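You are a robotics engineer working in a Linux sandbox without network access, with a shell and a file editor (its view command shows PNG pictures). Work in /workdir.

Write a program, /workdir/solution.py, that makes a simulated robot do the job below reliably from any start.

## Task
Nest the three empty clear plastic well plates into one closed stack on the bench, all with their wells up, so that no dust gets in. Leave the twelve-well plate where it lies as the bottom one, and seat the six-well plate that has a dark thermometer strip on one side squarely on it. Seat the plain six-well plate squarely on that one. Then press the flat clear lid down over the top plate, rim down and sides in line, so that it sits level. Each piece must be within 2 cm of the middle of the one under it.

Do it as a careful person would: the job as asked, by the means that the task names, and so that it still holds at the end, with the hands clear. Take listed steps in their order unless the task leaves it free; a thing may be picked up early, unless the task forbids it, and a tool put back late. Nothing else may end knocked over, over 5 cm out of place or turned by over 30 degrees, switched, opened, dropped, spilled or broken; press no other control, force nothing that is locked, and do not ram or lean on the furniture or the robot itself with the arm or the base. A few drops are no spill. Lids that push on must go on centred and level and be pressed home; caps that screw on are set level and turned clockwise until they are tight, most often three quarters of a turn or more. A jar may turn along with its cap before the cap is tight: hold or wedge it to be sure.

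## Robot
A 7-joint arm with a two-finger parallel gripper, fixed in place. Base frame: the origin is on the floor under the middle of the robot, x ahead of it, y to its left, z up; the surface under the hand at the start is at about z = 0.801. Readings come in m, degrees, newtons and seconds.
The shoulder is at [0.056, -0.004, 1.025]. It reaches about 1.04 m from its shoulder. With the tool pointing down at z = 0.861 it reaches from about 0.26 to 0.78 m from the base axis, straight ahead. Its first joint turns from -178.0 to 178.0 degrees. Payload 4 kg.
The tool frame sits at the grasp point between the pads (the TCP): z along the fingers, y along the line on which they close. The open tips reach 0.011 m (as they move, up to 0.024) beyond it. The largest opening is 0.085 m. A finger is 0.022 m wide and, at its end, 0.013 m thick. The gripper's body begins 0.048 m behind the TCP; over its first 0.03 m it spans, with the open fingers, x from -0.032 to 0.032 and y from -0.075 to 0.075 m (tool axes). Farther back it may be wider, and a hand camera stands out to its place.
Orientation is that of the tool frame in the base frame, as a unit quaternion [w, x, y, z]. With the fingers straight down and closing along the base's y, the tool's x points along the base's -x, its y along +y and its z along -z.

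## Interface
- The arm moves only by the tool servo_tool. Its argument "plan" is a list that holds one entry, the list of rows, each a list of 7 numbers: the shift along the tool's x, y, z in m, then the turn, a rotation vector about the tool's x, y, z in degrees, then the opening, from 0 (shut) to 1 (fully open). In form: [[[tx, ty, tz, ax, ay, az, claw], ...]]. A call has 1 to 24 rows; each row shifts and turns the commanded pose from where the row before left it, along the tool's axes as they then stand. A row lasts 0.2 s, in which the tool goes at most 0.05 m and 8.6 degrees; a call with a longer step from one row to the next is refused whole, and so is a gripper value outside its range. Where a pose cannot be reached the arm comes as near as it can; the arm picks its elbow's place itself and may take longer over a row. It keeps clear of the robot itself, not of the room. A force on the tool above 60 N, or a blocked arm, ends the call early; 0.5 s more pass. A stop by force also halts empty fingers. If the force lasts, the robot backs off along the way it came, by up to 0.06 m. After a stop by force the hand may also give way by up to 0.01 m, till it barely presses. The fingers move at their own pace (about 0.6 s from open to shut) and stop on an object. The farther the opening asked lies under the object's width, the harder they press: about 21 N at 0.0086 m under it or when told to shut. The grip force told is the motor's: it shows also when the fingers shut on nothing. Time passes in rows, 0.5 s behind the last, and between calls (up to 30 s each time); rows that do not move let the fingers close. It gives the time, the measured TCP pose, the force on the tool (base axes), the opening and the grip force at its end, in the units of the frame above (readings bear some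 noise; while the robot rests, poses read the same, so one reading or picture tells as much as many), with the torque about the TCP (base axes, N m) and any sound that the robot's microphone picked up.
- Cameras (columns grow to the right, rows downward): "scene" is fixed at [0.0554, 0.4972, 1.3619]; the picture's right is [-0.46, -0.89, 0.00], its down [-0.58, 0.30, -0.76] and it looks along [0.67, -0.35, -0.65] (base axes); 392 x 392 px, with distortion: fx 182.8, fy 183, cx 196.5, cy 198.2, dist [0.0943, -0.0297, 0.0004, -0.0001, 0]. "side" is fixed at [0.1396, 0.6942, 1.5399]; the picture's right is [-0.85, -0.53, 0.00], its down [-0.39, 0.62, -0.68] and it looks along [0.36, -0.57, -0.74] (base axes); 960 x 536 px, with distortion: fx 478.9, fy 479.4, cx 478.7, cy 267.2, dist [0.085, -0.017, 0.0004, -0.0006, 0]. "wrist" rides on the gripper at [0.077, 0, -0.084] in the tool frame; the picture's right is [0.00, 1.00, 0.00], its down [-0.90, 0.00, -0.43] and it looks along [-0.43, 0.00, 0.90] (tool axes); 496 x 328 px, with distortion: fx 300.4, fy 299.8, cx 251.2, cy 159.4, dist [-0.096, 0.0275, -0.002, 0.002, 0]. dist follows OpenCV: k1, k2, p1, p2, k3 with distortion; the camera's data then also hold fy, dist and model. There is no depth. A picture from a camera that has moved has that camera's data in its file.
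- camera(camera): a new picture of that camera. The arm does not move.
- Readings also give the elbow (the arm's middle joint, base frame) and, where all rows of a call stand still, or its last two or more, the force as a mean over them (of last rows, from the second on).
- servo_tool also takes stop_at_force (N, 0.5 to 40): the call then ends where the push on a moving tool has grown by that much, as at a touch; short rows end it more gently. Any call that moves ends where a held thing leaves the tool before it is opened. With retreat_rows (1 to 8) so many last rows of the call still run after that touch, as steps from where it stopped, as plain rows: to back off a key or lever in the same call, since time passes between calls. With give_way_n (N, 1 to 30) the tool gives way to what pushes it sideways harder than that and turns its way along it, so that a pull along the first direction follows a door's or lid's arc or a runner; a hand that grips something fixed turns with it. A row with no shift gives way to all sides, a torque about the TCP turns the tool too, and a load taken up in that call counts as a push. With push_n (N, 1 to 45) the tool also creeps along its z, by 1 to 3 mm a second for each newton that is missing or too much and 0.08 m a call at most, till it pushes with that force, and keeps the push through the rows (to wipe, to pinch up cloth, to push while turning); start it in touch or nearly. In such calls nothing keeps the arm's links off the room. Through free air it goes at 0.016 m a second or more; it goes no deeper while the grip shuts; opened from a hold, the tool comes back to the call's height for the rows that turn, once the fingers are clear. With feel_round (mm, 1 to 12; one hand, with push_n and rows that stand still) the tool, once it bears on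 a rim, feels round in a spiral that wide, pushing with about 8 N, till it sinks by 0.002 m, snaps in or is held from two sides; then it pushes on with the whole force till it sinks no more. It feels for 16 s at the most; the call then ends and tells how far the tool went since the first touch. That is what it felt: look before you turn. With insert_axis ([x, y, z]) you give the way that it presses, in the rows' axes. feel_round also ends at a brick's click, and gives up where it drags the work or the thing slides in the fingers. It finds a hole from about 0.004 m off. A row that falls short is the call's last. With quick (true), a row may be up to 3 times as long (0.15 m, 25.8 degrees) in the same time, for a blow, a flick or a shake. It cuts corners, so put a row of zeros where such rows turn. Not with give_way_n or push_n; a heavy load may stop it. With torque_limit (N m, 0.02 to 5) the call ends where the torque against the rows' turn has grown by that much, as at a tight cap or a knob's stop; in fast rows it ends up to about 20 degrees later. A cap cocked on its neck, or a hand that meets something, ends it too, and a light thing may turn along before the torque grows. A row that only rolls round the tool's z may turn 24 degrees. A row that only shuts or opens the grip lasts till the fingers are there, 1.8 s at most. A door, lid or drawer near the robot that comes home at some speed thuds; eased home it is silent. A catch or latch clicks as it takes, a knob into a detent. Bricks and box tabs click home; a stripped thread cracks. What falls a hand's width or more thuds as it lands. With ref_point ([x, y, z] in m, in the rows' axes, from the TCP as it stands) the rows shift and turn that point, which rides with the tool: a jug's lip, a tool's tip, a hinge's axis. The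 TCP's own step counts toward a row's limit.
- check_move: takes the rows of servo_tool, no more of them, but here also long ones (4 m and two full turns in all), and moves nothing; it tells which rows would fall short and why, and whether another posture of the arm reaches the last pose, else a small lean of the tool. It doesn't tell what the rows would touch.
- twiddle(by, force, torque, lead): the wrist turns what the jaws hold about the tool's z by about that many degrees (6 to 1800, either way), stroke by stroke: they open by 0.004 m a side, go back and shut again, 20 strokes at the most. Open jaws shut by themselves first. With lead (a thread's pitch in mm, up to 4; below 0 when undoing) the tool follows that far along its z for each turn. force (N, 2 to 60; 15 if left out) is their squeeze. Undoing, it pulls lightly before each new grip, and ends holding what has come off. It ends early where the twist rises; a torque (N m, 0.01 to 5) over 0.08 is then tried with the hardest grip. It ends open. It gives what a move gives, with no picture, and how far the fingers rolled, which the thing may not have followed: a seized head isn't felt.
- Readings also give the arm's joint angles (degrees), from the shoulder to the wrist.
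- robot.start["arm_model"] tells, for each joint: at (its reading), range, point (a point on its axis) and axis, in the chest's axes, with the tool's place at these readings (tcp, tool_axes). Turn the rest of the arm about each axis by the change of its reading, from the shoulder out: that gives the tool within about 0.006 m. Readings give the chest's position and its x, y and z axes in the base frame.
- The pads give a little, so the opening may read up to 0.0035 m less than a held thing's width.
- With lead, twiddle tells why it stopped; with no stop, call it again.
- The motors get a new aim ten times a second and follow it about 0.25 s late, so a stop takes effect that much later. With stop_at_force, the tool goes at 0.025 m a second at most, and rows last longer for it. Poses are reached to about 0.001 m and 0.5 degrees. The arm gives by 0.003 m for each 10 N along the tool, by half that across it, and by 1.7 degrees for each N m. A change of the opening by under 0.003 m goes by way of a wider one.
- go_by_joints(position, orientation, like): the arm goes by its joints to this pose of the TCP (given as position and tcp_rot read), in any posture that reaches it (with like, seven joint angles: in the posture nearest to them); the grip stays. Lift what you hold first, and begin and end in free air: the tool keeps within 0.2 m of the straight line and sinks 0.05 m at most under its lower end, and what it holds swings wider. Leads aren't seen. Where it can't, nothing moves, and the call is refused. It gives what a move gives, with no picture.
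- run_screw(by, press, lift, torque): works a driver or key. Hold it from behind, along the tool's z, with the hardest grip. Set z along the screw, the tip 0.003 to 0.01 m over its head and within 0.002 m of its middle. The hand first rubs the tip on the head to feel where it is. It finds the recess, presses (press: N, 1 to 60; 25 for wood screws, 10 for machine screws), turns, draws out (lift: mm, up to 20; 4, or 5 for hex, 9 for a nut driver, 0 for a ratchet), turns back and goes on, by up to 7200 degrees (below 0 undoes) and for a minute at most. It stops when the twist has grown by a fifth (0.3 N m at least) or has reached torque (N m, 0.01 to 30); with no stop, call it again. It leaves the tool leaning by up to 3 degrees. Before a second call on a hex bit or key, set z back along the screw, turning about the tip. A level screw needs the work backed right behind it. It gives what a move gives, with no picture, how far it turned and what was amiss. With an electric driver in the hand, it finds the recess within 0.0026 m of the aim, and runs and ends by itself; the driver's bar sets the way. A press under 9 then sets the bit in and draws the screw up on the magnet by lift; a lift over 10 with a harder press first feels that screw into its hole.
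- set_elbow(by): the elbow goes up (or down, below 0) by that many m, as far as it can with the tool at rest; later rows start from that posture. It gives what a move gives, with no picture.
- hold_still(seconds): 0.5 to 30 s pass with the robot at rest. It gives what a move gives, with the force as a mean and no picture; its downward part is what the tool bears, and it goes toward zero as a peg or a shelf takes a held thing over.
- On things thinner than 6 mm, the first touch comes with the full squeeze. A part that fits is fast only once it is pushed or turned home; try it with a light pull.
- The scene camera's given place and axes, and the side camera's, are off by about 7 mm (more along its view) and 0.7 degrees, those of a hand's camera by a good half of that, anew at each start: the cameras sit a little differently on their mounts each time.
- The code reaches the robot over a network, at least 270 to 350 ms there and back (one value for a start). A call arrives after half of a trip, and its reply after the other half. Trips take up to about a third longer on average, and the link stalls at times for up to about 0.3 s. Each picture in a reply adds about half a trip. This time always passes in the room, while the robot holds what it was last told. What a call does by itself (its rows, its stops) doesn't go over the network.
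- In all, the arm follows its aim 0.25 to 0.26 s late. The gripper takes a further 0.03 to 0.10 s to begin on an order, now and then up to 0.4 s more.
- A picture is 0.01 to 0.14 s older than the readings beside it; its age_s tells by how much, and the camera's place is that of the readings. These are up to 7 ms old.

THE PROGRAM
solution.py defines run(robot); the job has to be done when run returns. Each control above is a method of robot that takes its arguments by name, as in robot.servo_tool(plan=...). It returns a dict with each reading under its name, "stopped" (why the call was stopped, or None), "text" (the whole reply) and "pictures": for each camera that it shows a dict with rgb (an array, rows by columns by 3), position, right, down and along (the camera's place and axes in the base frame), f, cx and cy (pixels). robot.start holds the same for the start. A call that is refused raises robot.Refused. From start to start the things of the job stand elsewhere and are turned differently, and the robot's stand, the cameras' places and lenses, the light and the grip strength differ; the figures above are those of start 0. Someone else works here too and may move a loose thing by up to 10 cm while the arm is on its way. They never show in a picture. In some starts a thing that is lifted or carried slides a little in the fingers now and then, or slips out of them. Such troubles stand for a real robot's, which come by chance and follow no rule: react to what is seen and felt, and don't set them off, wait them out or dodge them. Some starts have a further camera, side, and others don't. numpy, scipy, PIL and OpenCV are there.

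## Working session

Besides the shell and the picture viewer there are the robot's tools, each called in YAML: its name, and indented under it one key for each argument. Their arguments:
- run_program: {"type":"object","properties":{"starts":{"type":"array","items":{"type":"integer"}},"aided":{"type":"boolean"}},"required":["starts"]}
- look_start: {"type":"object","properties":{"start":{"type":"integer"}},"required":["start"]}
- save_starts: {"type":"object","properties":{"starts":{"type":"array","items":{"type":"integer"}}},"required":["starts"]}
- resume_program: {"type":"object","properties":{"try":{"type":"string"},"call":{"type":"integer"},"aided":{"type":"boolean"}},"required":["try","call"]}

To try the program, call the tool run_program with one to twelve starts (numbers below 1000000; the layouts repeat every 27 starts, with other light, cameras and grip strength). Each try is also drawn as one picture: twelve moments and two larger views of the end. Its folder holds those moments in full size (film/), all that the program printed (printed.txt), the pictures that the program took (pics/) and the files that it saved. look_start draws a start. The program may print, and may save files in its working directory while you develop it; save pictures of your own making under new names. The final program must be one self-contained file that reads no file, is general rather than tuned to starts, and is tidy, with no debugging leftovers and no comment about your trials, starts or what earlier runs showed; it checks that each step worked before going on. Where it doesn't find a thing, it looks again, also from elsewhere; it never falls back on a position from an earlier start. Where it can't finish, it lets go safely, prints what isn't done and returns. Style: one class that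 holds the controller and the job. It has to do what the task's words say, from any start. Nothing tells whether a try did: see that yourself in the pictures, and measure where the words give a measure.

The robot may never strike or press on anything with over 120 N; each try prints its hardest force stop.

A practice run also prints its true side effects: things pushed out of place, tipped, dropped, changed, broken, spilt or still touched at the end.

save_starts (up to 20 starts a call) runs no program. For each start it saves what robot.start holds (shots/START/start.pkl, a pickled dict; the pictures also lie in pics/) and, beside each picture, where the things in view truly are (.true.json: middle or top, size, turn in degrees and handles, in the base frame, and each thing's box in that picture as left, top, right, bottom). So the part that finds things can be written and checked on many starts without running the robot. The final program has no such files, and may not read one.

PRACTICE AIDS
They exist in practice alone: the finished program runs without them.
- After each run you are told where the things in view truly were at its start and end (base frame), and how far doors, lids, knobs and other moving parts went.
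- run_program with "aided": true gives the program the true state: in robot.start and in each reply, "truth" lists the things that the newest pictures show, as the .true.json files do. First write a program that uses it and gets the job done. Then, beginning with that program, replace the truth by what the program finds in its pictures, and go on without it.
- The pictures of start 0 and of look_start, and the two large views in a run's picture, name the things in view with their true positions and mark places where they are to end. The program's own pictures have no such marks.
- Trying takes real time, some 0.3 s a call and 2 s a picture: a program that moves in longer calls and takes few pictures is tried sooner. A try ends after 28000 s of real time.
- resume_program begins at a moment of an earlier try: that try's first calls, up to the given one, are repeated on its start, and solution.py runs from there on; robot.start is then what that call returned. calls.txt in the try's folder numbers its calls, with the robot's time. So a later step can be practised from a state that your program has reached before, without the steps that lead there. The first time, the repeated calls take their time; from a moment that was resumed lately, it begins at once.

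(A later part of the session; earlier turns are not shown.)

run_program:
  starts: [3012,4000,4001,4002,4003,4004,4005,4006,4007,4008,4009,4010]

```text
start 3012: the program ran to its end; ended at 371 s after 187 calls; force stops 0; side effects: none; picture: runs/064_start3012/film.png
truly, at the start (base frame, m): six-well plate with thermometer strip middle [0.33, 0.531, 0.81], turned 51.0 degrees; twelve-well plate middle [0.361, 0.199, 0.81], turned 32.0 degrees; six-well plate middle [0.614, 0.216, 0.81], turned -1.0 degrees; well plate lid middle [0.614, -0.116, 0.805], turned -97.0 degrees; apply button middle [0.507, 0.381, 0.834], slid to -0.0 (shut 0.0, open 0.004); feed button middle [0.533, 0.355, 0.834], slid to -0.0 (shut 0.0, open 0.004); print head lever middle [0.465, 0.666, 0.994], turned to -0.0 degrees (shut 0.0, open 85.0); reset button middle [0.56, 0.328, 0.834], slid to -0.0 (shut 0.0, open 0.004); labeller power switch middle [0.586, 0.302, 0.839], turned to 60.0 degrees (shut 0.0, open 60.0); printer cover middle [0.608, 0.556, 1.012], turned to -0.0 degrees (shut 0.0, open 165.0); ribbon take-up knob middle [0.538, 0.697, 1.053], turned to 0.0 degrees (shut 0.0, open 360.0); ribbon supply knob middle [0.605, 0.632, 1.054], turned to 0.0 degrees (shut 0.0, open 360.0); print head middle [0.525, 0.714, 0.961], slid to -0.0 (shut 0.0, open 0.01)
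truly, at the end (base frame, m): six-well plate with thermometer strip middle [0.364, 0.198, 0.828], turned -150.0 degrees; twelve-well plate middle [0.364, 0.198, 0.81], turned 30.0 degrees; six-well plate middle [0.364, 0.198, 0.846], turned -150.0 degrees; well plate lid middle [0.363, 0.197, 0.854], turned -150.0 degrees; feed button middle [0.533, 0.355, 0.834], slid to -0.0 (shut 0.0, open 0.004); reset button middle [0.56, 0.328, 0.834], slid to -0.0 (shut 0.0, open 0.004); apply button middle [0.507, 0.381, 0.834], slid to -0.0 (shut 0.0, open 0.004); labeller power switch middle [0.586, 0.302, 0.839], turned to 60.0 degrees (shut 0.0, open 60.0); printer cover middle [0.608, 0.556, 1.012], turned to -0.0 degrees (shut 0.0, open 165.0); liner rewind knob middle [0.639, 0.599, 0.916], turned to 0.0 degrees (shut 0.0, open 360.0); label reel middle [0.694, 0.565, 1.012], turned -45.0 degrees; print head lever middle [0.465, 0.666, 0.994], turned to -0.0 degrees (shut 0.0, open 85.0); ribbon supply knob middle [0.605, 0.632, 1.054], turned to 0.0 degrees (shut 0.0, open 360.0)
truly, parts that move: apply button slides from 0 (shut) to 4 (open) mm: -0 at the start, -0 to -0 on the way, -0 at the end; feed button slides from 0 (shut) to 4 (open) mm: -0 at the start, -0 to -0 on the way, -0 at the end; print head lever turns from 0 (shut) to 85 (open) degrees: -0 at the start, -0 to -0 on the way, -0 at the end; reset button slides from 0 (shut) to 4 (open) mm: -0 at the start, -0 to -0 on the way, -0 at the end; labeller power switch turns from 0 (shut) to 60 (open) degrees: 60 at the start, 60 to 60 on the way, 60 at the end; printer cover turns from 0 (shut) to 165 (open) degrees: -0 at the start, -0 to -0 on the way, -0 at the end; ribbon take-up knob turns from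 0 (shut) to 360 (open) degrees: 0 at the start, 0 to 0 on the way, 0 at the end; ribbon supply knob turns from 0 (shut) to 360 (open) degrees: 0 at the start, 0 to 0 on the way, 0 at the end
The stack is closed.

start 4000: the program ran to its end; ended at 349 s after 169 calls; force stops 0; side effects: none; picture: runs/064_start4000/film.png
truly, at the start (base frame, m): six-well plate with thermometer strip middle [0.464, 0.432, 0.81], turned 118.0 degrees; twelve-well plate middle [0.484, 0.058, 0.81], turned 131.0 degrees; six-well plate middle [0.671, 0.089, 0.81], turned -127.0 degrees; well plate lid middle [0.677, -0.161, 0.805], turned 5.0 degrees; feed button middle [0.569, 0.249, 0.834], slid to -0.0 (shut 0.0, open 0.004); apply button middle [0.542, 0.275, 0.834], slid to -0.0 (shut 0.0, open 0.004); reset button middle [0.595, 0.222, 0.834], slid to -0.0 (shut 0.0, open 0.004); labeller power switch middle [0.621, 0.196, 0.839], turned to 60.0 degrees (shut 0.0, open 60.0); printer cover middle [0.644, 0.45, 1.012], turned to -0.0 degrees (shut 0.0, open 165.0); print head lever middle [0.5, 0.56, 0.994], turned to -0.0 degrees (shut 0.0, open 85.0); ribbon supply knob middle [0.64, 0.526, 1.054], turned to 0.0 degrees (shut 0.0, open 360.0); label reel middle [0.73, 0.458, 1.012], turned -45.0 degrees
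truly, at the end (base frame, m): six-well plate with thermometer strip middle [0.468, 0.063, 0.828], turned 130.0 degrees; twelve-well plate middle [0.468, 0.062, 0.81], turned 130.0 degrees; six-well plate middle [0.468, 0.063, 0.846], turned -50.0 degrees; well plate lid middle [0.468, 0.063, 0.854], turned 130.0 degrees; labeller power switch middle [0.621, 0.196, 0.839], turned to 60.0 degrees (shut 0.0, open 60.0); reset button middle [0.595, 0.222, 0.834], slid to -0.0 (shut 0.0, open 0.004); feed button middle [0.569, 0.249, 0.834], slid to -0.0 (shut 0.0, open 0.004); apply button middle [0.542, 0.275, 0.834], slid to -0.0 (shut 0.0, open 0.004); printer cover middle [0.644, 0.45, 1.012], turned to -0.0 degrees (shut 0.0, open 165.0)
truly, parts that move: feed button slides from 0 (shut) to 4 (open) mm: -0 at the start, -0 to -0 on the way, -0 at the end; apply button slides from 0 (shut) to 4 (open) mm: -0 at the start, -0 to -0 on the way, -0 at the end; reset button slides from 0 (shut) to 4 (open) mm: -0 at the start, -0 to -0 on the way, -0 at the end; labeller power switch turns from 0 (shut) to 60 (open) degrees: 60 at the start, 60 to 60 on the way, 60 at the end; printer cover turns from 0 (shut) to 165 (open) degrees: -0 at the start, -0 to -0 on the way, -0 at the end; print head lever turns from 0 (shut) to 85 (open) degrees: -0 at the start, -0 to -0 on the way, -0 at the end; ribbon supply knob turns from 0 (shut) to 360 (open) degrees: 0 at the start, 0 to 0 on the way, 0 at the end; ribbon take-up knob turns from 0 (shut) to 360 (open) degrees: 0 at the start, 0 to 0 on the way, 0 at the end
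Trying again: the move was stopped: stopped in row 10: the held thing left the tool; the commanded pose is now the measured one.
The stack is closed.

start 4001: the program ran to its end; ended at 295 s after 144 calls; force stops 0; side effects: none; picture: runs/064_start4001/film.png
truly, at the start (base frame, m): six-well plate with thermometer strip middle [0.373, 0.419, 0.81], turned 61.0 degrees; twelve-well plate middle [0.429, -0.004, 0.81], turned 115.0 degrees; six-well plate middle [0.632, 0.083, 0.81], turned 73.0 degrees; well plate lid middle [0.652, -0.157, 0.805], turned 111.0 degrees; labeller power switch middle [0.586, 0.231, 0.839], turned to 60.0 degrees (shut 0.0, open 60.0); read button middle [0.873, -0.12, 0.814], slid to -0.0 (shut 0.0, open 0.004); reset button middle [0.56, 0.257, 0.834], slid to -0.0 (shut 0.0, open 0.004); feed button middle [0.534, 0.284, 0.834], slid to -0.0 (shut 0.0, open 0.004)
truly, at the end (base frame, m): six-well plate with thermometer strip middle [0.429, -0.001, 0.828], turned -65.0 degrees; twelve-well plate middle [0.429, -0.001, 0.81], turned 115.0 degrees; six-well plate middle [0.429, -0.001, 0.846], turned 115.0 degrees; well plate lid middle [0.428, 0.0, 0.854], turned 115.0 degrees; labeller power switch middle [0.586, 0.231, 0.839], turned to 60.0 degrees (shut 0.0, open 60.0); reset button middle [0.56, 0.257, 0.834], slid to -0.0 (shut 0.0, open 0.004); feed button middle [0.534, 0.284, 0.834], slid to -0.0 (shut 0.0, open 0.004); apply button middle [0.507, 0.31, 0.834], slid to -0.0 (shut 0.0, open 0.004)
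truly, parts that move: labeller power switch turns from 0 (shut) to 60 (open) degrees: 60 at the start, 60 to 60 on the way, 60 at the end; read button slides from 0 (shut) to 4 (open) mm: -0 at the start, -0 to -0 on the way, -0 at the end; reset button slides from 0 (shut) to 4 (open) mm: -0 at the start, -0 to -0 on the way, -0 at the end; feed button slides from 0 (shut) to 4 (open) mm: -0 at the start, -0 to -0 on the way, -0 at the end; apply button slides from 0 (shut) to 4 (open) mm: -0 at the start, -0 to -0 on the way, -0 at the end; print head lever turns from 0 (shut) to 85 (open) degrees: -0 at the start, -0 to -0 on the way, -0 at the end; printer cover turns from 0 (shut) to 165 (open) degrees: -0 at the start, -0 to -0 on the way, -0 at the end; ribbon take-up knob turns from 0 (shut) to 360 (open) degrees: 0 at the start, 0 to 0 on the way, 0 at the end
The stack is closed.

start 4002: the program ran to its end; ended at 304 s after 145 calls; force stops 0; side effects: none; picture: runs/064_start4002/film.png
truly, at the start (base frame, m): six-well plate with thermometer strip middle [0.563, 0.458, 0.81], turned -119.0 degrees; twelve-well plate middle [0.57, 0.123, 0.81], turned 133.0 degrees; six-well plate middle [0.722, 0.164, 0.81], turned -115.0 degrees; well plate lid middle [0.745, -0.083, 0.805], turned -37.0 degrees
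truly, at the end (base frame, m): six-well plate with thermometer strip middle [0.578, 0.127, 0.828], turned -46.0 degrees; twelve-well plate middle [0.578, 0.127, 0.81], turned 134.0 degrees; six-well plate middle [0.579, 0.127, 0.846], turned -46.0 degrees; well plate lid middle [0.58, 0.127, 0.854], turned -46.0 degrees; labeller power switch middle [0.692, 0.267, 0.839], turned to 60.0 degrees (shut 0.0, open 60.0); reset button middle [0.666, 0.293, 0.834], slid to -0.0 (shut 0.0, open 0.004); feed button middle [0.639, 0.32, 0.834], slid to -0.0 (shut 0.0, open 0.004); apply button middle [0.613, 0.346, 0.834], slid to -0.0 (shut 0.0, open 0.004)
truly, parts that move: apply button slides from 0 (shut) to 4 (open) mm: -0 at the start, -0 to -0 on the way, -0 at the end; feed button slides from 0 (shut) to 4 (open) mm: -0 at the start, -0 to -0 on the way, -0 at the end; reset button slides from 0 (shut) to 4 (open) mm: -0 at the start, -0 to -0 on the way, -0 at the end; print head lever turns from 0 (shut) to 85 (open) degrees: -0 at the start, -0 to -0 on the way, -0 at the end; labeller power switch turns from 0 (shut) to 60 (open) degrees: 60 at the start, 60 to 60 on the way, 60 at the end; printer cover turns from 0 (shut) to 165 (open) degrees: -0 at the start, -0 to -0 on the way, -0 at the end; liner rewind knob turns from 0 (shut) to 360 (open) degrees: 0 at the start, 0 to 0 on the way, 0 at the end; read button slides from 0 (shut) to 4 (open) mm: -0 at the start, -0 to -0 on the way, -0 at the end
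The stack is closed.

start 4003: the program ran to its end; ended at 316 s after 152 calls; force stops 0; side effects: none; picture: runs/064_start4003/film.png
truly, at the start (base frame, m): six-well plate with thermometer strip middle [0.482, 0.474, 0.81], turned 92.0 degrees; twelve-well plate middle [0.346, 0.287, 0.81], turned 6.0 degrees; six-well plate middle [0.721, 0.153, 0.81], turned 28.0 degrees; well plate lid middle [0.53, 0.113, 0.805], turned -64.0 degrees; labeller power switch middle [0.692, 0.267, 0.839], turned to 60.0 degrees (shut 0.0, open 60.0); reset button middle [0.666, 0.293, 0.834], slid to -0.0 (shut 0.0, open 0.004); feed button middle [0.639, 0.32, 0.834], slid to -0.0 (shut 0.0, open 0.004); apply button middle [0.613, 0.346, 0.834], slid to -0.0 (shut 0.0, open 0.004)
truly, at the end (base frame, m): six-well plate with thermometer strip middle [0.345, 0.28, 0.828], turned -174.0 degrees; twelve-well plate middle [0.345, 0.28, 0.81], turned 6.0 degrees; six-well plate middle [0.345, 0.28, 0.846], turned -174.0 degrees; well plate lid middle [0.344, 0.279, 0.854], turned 6.0 degrees; apply button middle [0.613, 0.346, 0.834], slid to -0.0 (shut 0.0, open 0.004); feed button middle [0.639, 0.32, 0.834], slid to -0.0 (shut 0.0, open 0.004); reset button middle [0.666, 0.293, 0.834], slid to -0.0 (shut 0.0, open 0.004); labeller power switch middle [0.692, 0.267, 0.839], turned to 60.0 degrees (shut 0.0, open 60.0); print head lever middle [0.571, 0.631, 0.994], turned to -0.0 degrees (shut 0.0, open 85.0); printer cover middle [0.714, 0.521, 1.012], turned to -0.0 degrees (shut 0.0, open 165.0); ribbon supply knob middle [0.711, 0.597, 1.054], turned to 0.0 degrees (shut 0.0, open 360.0); ribbon take-up knob middle [0.644, 0.661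, 1.053], turned to 0.0 degrees (shut 0.0, open 360.0); print head middle [0.632, 0.678, 0.961], slid to -0.0 (shut 0.0, open 0.01)
truly, parts that move: labeller power switch turns from 0 (shut) to 60 (open) degrees: 60 at the start, 60 to 60 on the way, 60 at the end; reset button slides from 0 (shut) to 4 (open) mm: -0 at the start, -0 to -0 on the way, -0 at the end; feed button slides from 0 (shut) to 4 (open) mm: -0 at the start, -0 to -0 on the way, -0 at the end; apply button slides from 0 (shut) to 4 (open) mm: -0 at the start, -0 to -0 on the way, -0 at the end; print head lever turns from 0 (shut) to 85 (open) degrees: -0 at the start, -0 to -0 on the way, -0 at the end; printer cover turns from 0 (shut) to 165 (open) degrees: -0 at the start, -0 to -0 on the way, -0 at the end; print head slides from 0 (shut) to 10 (open) mm: -0 at the start, -0 to -0 on the way, -0 at the end; liner rewind knob turns from 0 (shut) to 360 (open) degrees: 0 at the start, 0 to 0 on the way, 0 at the end
The stack is closed.

start 4004: the program ran to its end; ended at 339 s after 160 calls; force stops 0; side effects: none; picture: runs/064_start4004/film.png
truly, at the start (base frame, m): six-well plate with thermometer strip middle [0.518, 0.527, 0.81], turned -23.0 degrees; twelve-well plate middle [0.276, 0.36, 0.81], turned -43.0 degrees; six-well plate middle [0.704, 0.193, 0.81], turned -147.0 degrees; well plate lid middle [0.771, -0.08, 0.805], turned 26.0 degrees
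truly, at the end (base frame, m): six-well plate with thermometer strip middle [0.274, 0.363, 0.828], turned -43.0 degrees; twelve-well plate middle [0.274, 0.363, 0.81], turned -43.0 degrees; six-well plate middle [0.274, 0.363, 0.846], turned -43.0 degrees; well plate lid middle [0.274, 0.363, 0.854], turned 137.0 degrees; apply button middle [0.578, 0.381, 0.834], slid to -0.0 (shut 0.0, open 0.004); feed button middle [0.604, 0.355, 0.834], slid to -0.0 (shut 0.0, open 0.004); print head lever middle [0.535, 0.666, 0.994], turned to -0.0 degrees (shut 0.0, open 85.0); reset button middle [0.631, 0.328, 0.834], slid to -0.0 (shut 0.0, open 0.004); labeller power switch middle [0.657, 0.302, 0.839], turned to 60.0 degrees (shut 0.0, open 60.0); printer cover middle [0.679, 0.556, 1.012], turned to -0.0 degrees (shut 0.0, open 165.0); ribbon take-up knob middle [0.608, 0.697, 1.053], turned to 0.0 degrees (shut 0.0, open 360.0); print head middle [0.596, 0.714, 0.961], slid to -0.0 (shut 0.0, open 0.01)
truly, parts that move: apply button slides from 0 (shut) to 4 (open) mm: -0 at the start, -0 to -0 on the way, -0 at the end; feed button slides from 0 (shut) to 4 (open) mm: -0 at the start, -0 to -0 on the way, -0 at the end; reset button slides from 0 (shut) to 4 (open) mm: -0 at the start, -0 to -0 on the way, -0 at the end; labeller power switch turns from 0 (shut) to 60 (open) degrees: 60 at the start, 60 to 60 on the way, 60 at the end; print head lever turns from 0 (shut) to 85 (open) degrees: -0 at the start, -0 to -0 on the way, -0 at the end; printer cover turns from 0 (shut) to 165 (open) degrees: -0 at the start, -0 to -0 on the way, -0 at the end; print head slides from 0 (shut) to 10 (open) mm: -0 at the start, -0 to -0 on the way, -0 at the end; liner rewind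 knob turns from 0 (shut) to 360 (open) degrees: 0 at the start, 0 to 0 on the way, 0 at the end
The stack is closed.

start 4005: the program ran to its end; ended at 280 s after 136 calls; force stops 0; side effects: none; picture: runs/064_start4005/film.png
truly, at the start (base frame, m): six-well plate with thermometer strip middle [0.477, 0.488, 0.811], turned -42.0 degrees; twelve-well plate middle [0.409, 0.087, 0.81], turned 142.0 degrees; six-well plate middle [0.487, 0.29, 0.81], turned 134.0 degrees; well plate lid middle [0.629, -0.136, 0.805], turned 158.0 degrees
truly, at the end (base frame, m): six-well plate with thermometer strip middle [0.41, 0.083, 0.828], turned -38.0 degrees; twelve-well plate middle [0.41, 0.083, 0.81], turned 142.0 degrees; six-well plate middle [0.41, 0.084, 0.846], turned 142.0 degrees; well plate lid middle [0.409, 0.083, 0.854], turned 142.0 degrees; labeller power switch middle [0.586, 0.302, 0.839], turned to 60.0 degrees (shut 0.0, open 60.0); reset button middle [0.56, 0.328, 0.834], slid to -0.0 (shut 0.0, open 0.004); feed button middle [0.533, 0.355, 0.834], slid to -0.0 (shut 0.0, open 0.004); apply button middle [0.507, 0.381, 0.834], slid to -0.0 (shut 0.0, open 0.004); read button middle [0.873, -0.049, 0.814], slid to -0.0 (shut 0.0, open 0.004)
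truly, parts that move: apply button slides from 0 (shut) to 4 (open) mm: -0 at the start, -0 to -0 on the way, -0 at the end; feed button slides from 0 (shut) to 4 (open) mm: -0 at the start, -0 to -0 on the way, -0 at the end; reset button slides from 0 (shut) to 4 (open) mm: -0 at the start, -0 to -0 on the way, -0 at the end; labeller power switch turns from 0 (shut) to 60 (open) degrees: 60 at the start, 60 to 60 on the way, 60 at the end; print head lever turns from 0 (shut) to 85 (open) degrees: -0 at the start, -0 to -0 on the way, -0 at the end; printer cover turns from 0 (shut) to 165 (open) degrees: -0 at the start, -0 to -0 on the way, -0 at the end; liner rewind knob turns from 0 (shut) to 360 (open) degrees: 0 at the start, 0 to 0 on the way, 0 at the end; ribbon supply knob turns from 0 (shut) to 360 (open) degrees: 0 at the start, 0 to 0 on the way, 0 at the end
The stack is closed.

start 4006: the program ran to its end; ended at 439 s after 214 calls; force stops 0; side effects: none; picture: runs/064_start4006/film.png
truly, at the start (base frame, m): six-well plate with thermometer strip middle [0.402, 0.524, 0.81], turned 143.0 degrees; twelve-well plate middle [0.345, 0.226, 0.81], turned 129.0 degrees; six-well plate middle [0.669, 0.189, 0.81], turned -113.0 degrees; well plate lid middle [0.707, -0.14, 0.805], turned -171.0 degrees; apply button middle [0.578, 0.381, 0.834], slid to -0.0 (shut 0.0, open 0.004); feed button middle [0.604, 0.355, 0.834], slid to -0.0 (shut 0.0, open 0.004); reset button middle [0.631, 0.328, 0.834], slid to -0.0 (shut 0.0, open 0.004); labeller power switch middle [0.657, 0.302, 0.839], turned to 60.0 degrees (shut 0.0, open 60.0); printer cover middle [0.679, 0.556, 1.012], turned to -0.0 degrees (shut 0.0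, open 165.0); print head lever middle [0.536, 0.666, 0.994], turned to -0.0 degrees (shut 0.0, open 85.0); ribbon supply knob middle [0.676, 0.632, 1.054], turned to 0.0 degrees (shut 0.0, open 360.0); ribbon take-up knob middle [0.609, 0.696, 1.053], turned to 0.0 degrees (shut 0.0, open 360.0); label reel middle [0.765, 0.564, 1.012], turned -45.0 degrees
truly, at the end (base frame, m): six-well plate with thermometer strip middle [0.34, 0.227, 0.828], turned 130.0 degrees; twelve-well plate middle [0.339, 0.227, 0.81], turned 130.0 degrees; six-well plate middle [0.339, 0.227, 0.846], turned -50.0 degrees; well plate lid middle [0.339, 0.226, 0.854], turned -50.0 degrees; apply button middle [0.578, 0.381, 0.834], slid to -0.0 (shut 0.0, open 0.004); feed button middle [0.604, 0.355, 0.834], slid to -0.0 (shut 0.0, open 0.004); reset button middle [0.631, 0.328, 0.834], slid to -0.0 (shut 0.0, open 0.004); labeller power switch middle [0.657, 0.302, 0.839], turned to 60.0 degrees (shut 0.0, open 60.0); printer cover middle [0.679, 0.556, 1.012], turned to -0.0 degrees (shut 0.0, open 165.0); print head lever middle [0.536, 0.666, 0.994], turned to -0.0 degrees (shut 0.0, open 85.0); ribbon supply knob middle [0.676, 0.632, 1.054], turned to 0.0 degrees (shut 0.0, open 360.0); liner rewind knob middle [0.71, 0.598, 0.916], turned to 0.0 degrees (shut 0.0, open 360.0)
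truly, parts that move: apply button slides from 0 (shut) to 4 (open) mm: -0 at the start, -0 to -0 on the way, -0 at the end; feed button slides from 0 (shut) to 4 (open) mm: -0 at the start, -0 to -0 on the way, -0 at the end; reset button slides from 0 (shut) to 4 (open) mm: -0 at the start, -0 to -0 on the way, -0 at the end; labeller power switch turns from 0 (shut) to 60 (open) degrees: 60 at the start, 60 to 60 on the way, 60 at the end; printer cover turns from 0 (shut) to 165 (open) degrees: -0 at the start, -0 to -0 on the way, -0 at the end; print head lever turns from 0 (shut) to 85 (open) degrees: -0 at the start, -0 to -0 on the way, -0 at the end; ribbon supply knob turns from 0 (shut) to 360 (open) degrees: 0 at the start, 0 to 0 on the way, 0 at the end; ribbon take-up knob turns from 0 (shut) to 360 (open) degrees: 0 at the start, 0 to 0 on the way, 0 at the end
Trying again: the lid did not come up with the fingers.
The stack is closed.

start 4007: the program ran to its end; ended at 349 s after 177 calls; force stops 0; side effects: none; picture: runs/064_start4007/film.png
truly, at the start (base frame, m): six-well plate with thermometer strip middle [0.495, 0.357, 0.811], turned -42.0 degrees; twelve-well plate middle [0.415, 0.183, 0.81], turned -151.0 degrees; six-well plate middle [0.617, 0.096, 0.81], turned 142.0 degrees; well plate lid middle [0.462, 0.002, 0.805], turned -118.0 degrees; labeller power switch middle [0.621, 0.196, 0.839], turned to 60.0 degrees (shut 0.0, open 60.0); reset button middle [0.595, 0.222, 0.834], slid to -0.0 (shut 0.0, open 0.004); feed button middle [0.569, 0.249, 0.834], slid to -0.0 (shut 0.0, open 0.004); apply button middle [0.542, 0.275, 0.834], slid to -0.0 (shut 0.0, open 0.004)
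truly, at the end (base frame, m): six-well plate with thermometer strip middle [0.411, 0.185, 0.828], turned -152.0 degrees; twelve-well plate middle [0.411, 0.185, 0.81], turned -152.0 degrees; six-well plate middle [0.411, 0.185, 0.846], turned 28.0 degrees; well plate lid middle [0.41, 0.185, 0.854], turned -152.0 degrees; apply button middle [0.542, 0.275, 0.834], slid to -0.0 (shut 0.0, open 0.004); feed button middle [0.569, 0.249, 0.834], slid to -0.0 (shut 0.0, open 0.004); reset button middle [0.595, 0.222, 0.834], slid to -0.0 (shut 0.0, open 0.004); labeller power switch middle [0.621, 0.196, 0.839], turned to 60.0 degrees (shut 0.0, open 60.0); printer cover middle [0.644, 0.45, 1.012], turned to -0.0 degrees (shut 0.0, open 165.0); print head lever middle [0.5, 0.56, 0.994], turned to -0.0 degrees (shut 0.0, open 85.0); liner rewind knob middle [0.674, 0.493, 0.916], turned to 0.0 degrees (shut 0.0, open 360.0); ribbon supply knob middle [0.64, 0.526, 1.054], turned to 0.0 degrees (shut 0.0, open 360.0); label reel middle [0.73, 0.458, 1.012], turned -45.0 degrees; ribbon take-up knob middle [0.573, 0.59, 1.053], turned to 0.0 degrees (shut 0.0, open 360.0); print head middle [0.561, 0.608, 0.961], slid to -0.0 (shut 0.0, open 0.01)
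truly, parts that move: labeller power switch turns from 0 (shut) to 60 (open) degrees: 60 at the start, 60 to 60 on the way, 60 at the end; reset button slides from 0 (shut) to 4 (open) mm: -0 at the start, -0 to -0 on the way, -0 at the end; feed button slides from 0 (shut) to 4 (open) mm: -0 at the start, -0 to -0 on the way, -0 at the end; apply button slides from 0 (shut) to 4 (open) mm: -0 at the start, -0 to -0 on the way, -0 at the end; print head lever turns from 0 (shut) to 85 (open) degrees: -0 at the start, -0 to -0 on the way, -0 at the end; printer cover turns from 0 (shut) to 165 (open) degrees: -0 at the start, -0 to -0 on the way, -0 at the end; ribbon take-up knob turns from 0 (shut) to 360 (open) degrees: 0 at the start, 0 to 0 on the way, 0 at the end; print head slides from 0 (shut) to 10 (open) mm: -0 at the start, -0 to -0 on the way, -0 at the end
Trying again: the move was stopped: stopped in row 8: the held thing left the tool; the commanded pose is now the measured one.
Trying again: the lid did not come up with the fingers.
The stack is closed.

start 4008: the program ran to its end; ended at 349 s after 180 calls; force stops 1, the hardest at 60 N; side effects: none; picture: runs/064_start4008/film.png
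truly, at the start (base frame, m): six-well plate with thermometer strip middle [0.295, 0.455, 0.81], turned 36.0 degrees; twelve-well plate middle [0.319, 0.161, 0.81], turned -119.0 degrees; six-well plate middle [0.589, 0.13, 0.81], turned -35.0 degrees; well plate lid middle [0.476, -0.008, 0.805], turned 28.0 degrees; labeller power switch middle [0.586, 0.231, 0.839], turned to 60.0 degrees (shut 0.0, open 60.0); read button middle [0.873, -0.12, 0.814], slid to -0.0 (shut 0.0, open 0.004); reset button middle [0.56, 0.258, 0.834], slid to -0.0 (shut 0.0, open 0.004); feed button middle [0.533, 0.284, 0.834], slid to -0.0 (shut 0.0, open 0.004)
truly, at the end (base frame, m): six-well plate with thermometer strip middle [0.31, 0.157, 0.828], turned 61.0 degrees; twelve-well plate middle [0.31, 0.157, 0.81], turned -119.0 degrees; six-well plate middle [0.31, 0.157, 0.846], turned -119.0 degrees; well plate lid middle [0.31, 0.157, 0.854], turned 61.0 degrees; apply button middle [0.507, 0.311, 0.834], slid to -0.0 (shut 0.0, open 0.004); feed button middle [0.533, 0.284, 0.834], slid to -0.0 (shut 0.0, open 0.004); reset button middle [0.56, 0.258, 0.834], slid to -0.0 (shut 0.0, open 0.004); labeller power switch middle [0.586, 0.231, 0.839], turned to 60.0 degrees (shut 0.0, open 60.0); printer cover middle [0.608, 0.485, 1.012], turned to -0.0 degrees (shut 0.0, open 165.0); print head lever middle [0.465, 0.595, 0.994], turned to -0.0 degrees (shut 0.0, open 85.0); liner rewind knob middle [0.639, 0.528, 0.916], turned to 0.0 degrees (shut 0.0, open 360.0); ribbon supply knob middle [0.605, 0.562, 1.054], turned to 0.0 degrees (shut 0.0, open 360.0); label reel middle [0.694, 0.494, 1.012], turned -45.0 degrees; ribbon take-up knob middle [0.538, 0.626, 1.053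], turned to 0.0 degrees (shut 0.0, open 360.0); print head middle [0.525, 0.643, 0.961], slid to -0.0 (shut 0.0, open 0.01)
truly, parts that move: labeller power switch turns from 0 (shut) to 60 (open) degrees: 60 at the start, 60 to 60 on the way, 60 at the end; read button slides from 0 (shut) to 4 (open) mm: -0 at the start, -0 to -0 on the way, -0 at the end; reset button slides from 0 (shut) to 4 (open) mm: -0 at the start, -0 to -0 on the way, -0 at the end; feed button slides from 0 (shut) to 4 (open) mm: -0 at the start, -0 to -0 on the way, -0 at the end; apply button slides from 0 (shut) to 4 (open) mm: -0 at the start, -0 to -0 on the way, -0 at the end; print head lever turns from 0 (shut) to 85 (open) degrees: -0 at the start, -0 to -0 on the way, -0 at the end; printer cover turns from 0 (shut) to 165 (open) degrees: -0 at the start, -0 to -0 on the way, -0 at the end; ribbon take-up knob turns from 0 (shut) to 360 (open) degrees: 0 at the start, 0 to 0 on the way, 0 at the end
Trying again: the move was stopped: stopped in row 11: the held thing left the tool; the commanded pose is now the measured one.
Trying again: the move was stopped: stopped in row 5: the force on the tool passed its limit at 60 N (the readings are from after the stop); the commanded pose is now the measured one.
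The stack is closed.

start 4009: the program ran to its end; ended at 321 s after 154 calls; force stops 0; side effects: none; picture: runs/064_start4009/film.png
truly, at the start (base frame, m): six-well plate with thermometer strip middle [0.364, 0.513, 0.81], turned -167.0 degrees; twelve-well plate middle [0.274, 0.246, 0.81], turned -122.0 degrees; six-well plate middle [0.676, 0.192, 0.811], turned -113.0 degrees; well plate lid middle [0.706, -0.092, 0.805], turned -92.0 degrees
truly, at the end (base frame, m): six-well plate with thermometer strip middle [0.271, 0.245, 0.828], turned 58.0 degrees; twelve-well plate middle [0.27, 0.245, 0.81], turned -122.0 degrees; six-well plate middle [0.27, 0.245, 0.846], turned 58.0 degrees; well plate lid middle [0.27, 0.245, 0.854], turned -122.0 degrees; apply button middle [0.542, 0.346, 0.834], slid to -0.0 (shut 0.0, open 0.004); feed button middle [0.569, 0.319, 0.834], slid to -0.0 (shut 0.0, open 0.004); reset button middle [0.595, 0.293, 0.834], slid to -0.0 (shut 0.0, open 0.004); labeller power switch middle [0.621, 0.267, 0.839], turned to 60.0 degrees (shut 0.0, open 60.0); print head lever middle [0.5, 0.631, 0.994], turned to -0.0 degrees (shut 0.0, open 85.0); printer cover middle [0.644, 0.521, 1.012], turned to -0.0 degrees (shut 0.0, open 165.0); ribbon supply knob middle [0.64, 0.597, 1.054], turned to 0.0 degrees (shut 0.0, open 360.0); ribbon take-up knob middle [0.573, 0.661, 1.053], turned to 0.0 degrees (shut 0.0, open 360.0); print head middle [0.561, 0.678, 0.961], slid to -0.0 (shut 0.0, open 0.01); liner rewind knob middle [0.674, 0.563, 0.916], turned to 0.0 degrees (shut 0.0, open 360.0); label reel middle [0.73, 0.529, 1.012], turned -45.0 degrees; pinch roller lever middle [0.526, 0.73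, 0.886], turned to 0.0 degrees (shut 0.0, open 50.0)
truly, parts that move: apply button slides from 0 (shut) to 4 (open) mm: -0 at the start, -0 to -0 on the way, -0 at the end; feed button slides from 0 (shut) to 4 (open) mm: -0 at the start, -0 to -0 on the way, -0 at the end; reset button slides from 0 (shut) to 4 (open) mm: -0 at the start, -0 to -0 on the way, -0 at the end; labeller power switch turns from 0 (shut) to 60 (open) degrees: 60 at the start, 60 to 60 on the way, 60 at the end; print head lever turns from 0 (shut) to 85 (open) degrees: -0 at the start, -0 to -0 on the way, -0 at the end; printer cover turns from 0 (shut) to 165 (open) degrees: -0 at the start, -0 to -0 on the way, -0 at the end; print head slides from 0 (shut) to 10 (open) mm: -0 at the start, -0 to -0 on the way, -0 at the end; pinch roller lever turns from 0 (shut) to 50 (open) degrees: 0 at the start, 0 to 0 on the way, 0 at the end
The stack is closed.

start 4010: the program ran to its end; ended at 361 s after 156 calls; force stops 0; side effects: none; picture: runs/064_start4010/film.png
truly, at the start (base frame, m): six-well plate with thermometer strip middle [0.434, 0.467, 0.81], turned 114.0 degrees; twelve-well plate middle [0.32, 0.349, 0.81], turned 62.0 degrees; six-well plate middle [0.674, 0.186, 0.81], turned 90.0 degrees; well plate lid middle [0.814, -0.105, 0.805], turned -115.0 degrees; labeller power switch middle [0.657, 0.302, 0.839], turned to 60.0 degrees (shut 0.0, open 60.0)
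truly, at the end (base frame, m): six-well plate with thermometer strip middle [0.317, 0.346, 0.828], turned -117.0 degrees; twelve-well plate middle [0.317, 0.346, 0.81], turned 63.0 degrees; six-well plate middle [0.317, 0.346, 0.846], turned -117.0 degrees; well plate lid middle [0.316, 0.346, 0.854], turned -117.0 degrees; apply button middle [0.578, 0.381, 0.834], slid to -0.0 (shut 0.0, open 0.004); feed button middle [0.604, 0.355, 0.834], slid to -0.0 (shut 0.0, open 0.004); reset button middle [0.631, 0.328, 0.834], slid to -0.0 (shut 0.0, open 0.004); print head lever middle [0.536, 0.666, 0.994], turned to -0.0 degrees (shut 0.0, open 85.0); labeller power switch middle [0.657, 0.302, 0.839], turned to 60.0 degrees (shut 0.0, open 60.0); printer cover middle [0.679, 0.556, 1.012], turned to -0.0 degrees (shut 0.0, open 165.0); ribbon take-up knob middle [0.609, 0.696, 1.053], turned to 0.0 degrees (shut 0.0, open 360.0); ribbon supply knob middle [0.676, 0.632, 1.054], turned to 0.0 degrees (shut 0.0, open 360.0); print head middle [0.596, 0.713, 0.961], slid to -0.0 (shut 0.0, open 0.01)
truly, parts that move: labeller power switch turns from 0 (shut) to 60 (open) degrees: 60 at the start, 60 to 60 on the way, 60 at the end; apply button slides from 0 (shut) to 4 (open) mm: -0 at the start, -0 to -0 on the way, -0 at the end; feed button slides from 0 (shut) to 4 (open) mm: -0 at the start, -0 to -0 on the way, -0 at the end; reset button slides from 0 (shut) to 4 (open) mm: -0 at the start, -0 to -0 on the way, -0 at the end; print head lever turns from 0 (shut) to 85 (open) degrees: -0 at the start, -0 to -0 on the way, -0 at the end; printer cover turns from 0 (shut) to 165 (open) degrees: -0 at the start, -0 to -0 on the way, -0 at the end; print head slides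 from 0 (shut) to 10 (open) mm: -0 at the start, -0 to -0 on the way, -0 at the end; liner rewind knob turns from 0 (shut) to 360 (open) degrees: 0 at the start, 0 to 0 on the way, 0 at the end
The stack is closed.
```

```bash
cd /workdir; ls; wc -l solution.py; cat runs/064_start4008/printed.txt; grep -n -i "stop" runs/064_start4008/calls.txt | head -40
```

```text
__pycache__
dev
pics
runs
shots
solution.py
solution_36of36.py
src
src_bak1
src_bak2
src_bak3
src_bak4
src_bak5
src_bak6
src_bak7
src_bak8
start0
v
1107 solution.py
Trying again: the move was stopped: stopped in row 11: the held thing left the tool; the commanded pose is now the measured one.
Trying again: the move was stopped: stopped in row 5: the force on the tool passed its limit at 60 N (the readings are from after the stop); the commanded pose is now the measured one.
The stack is closed.
```

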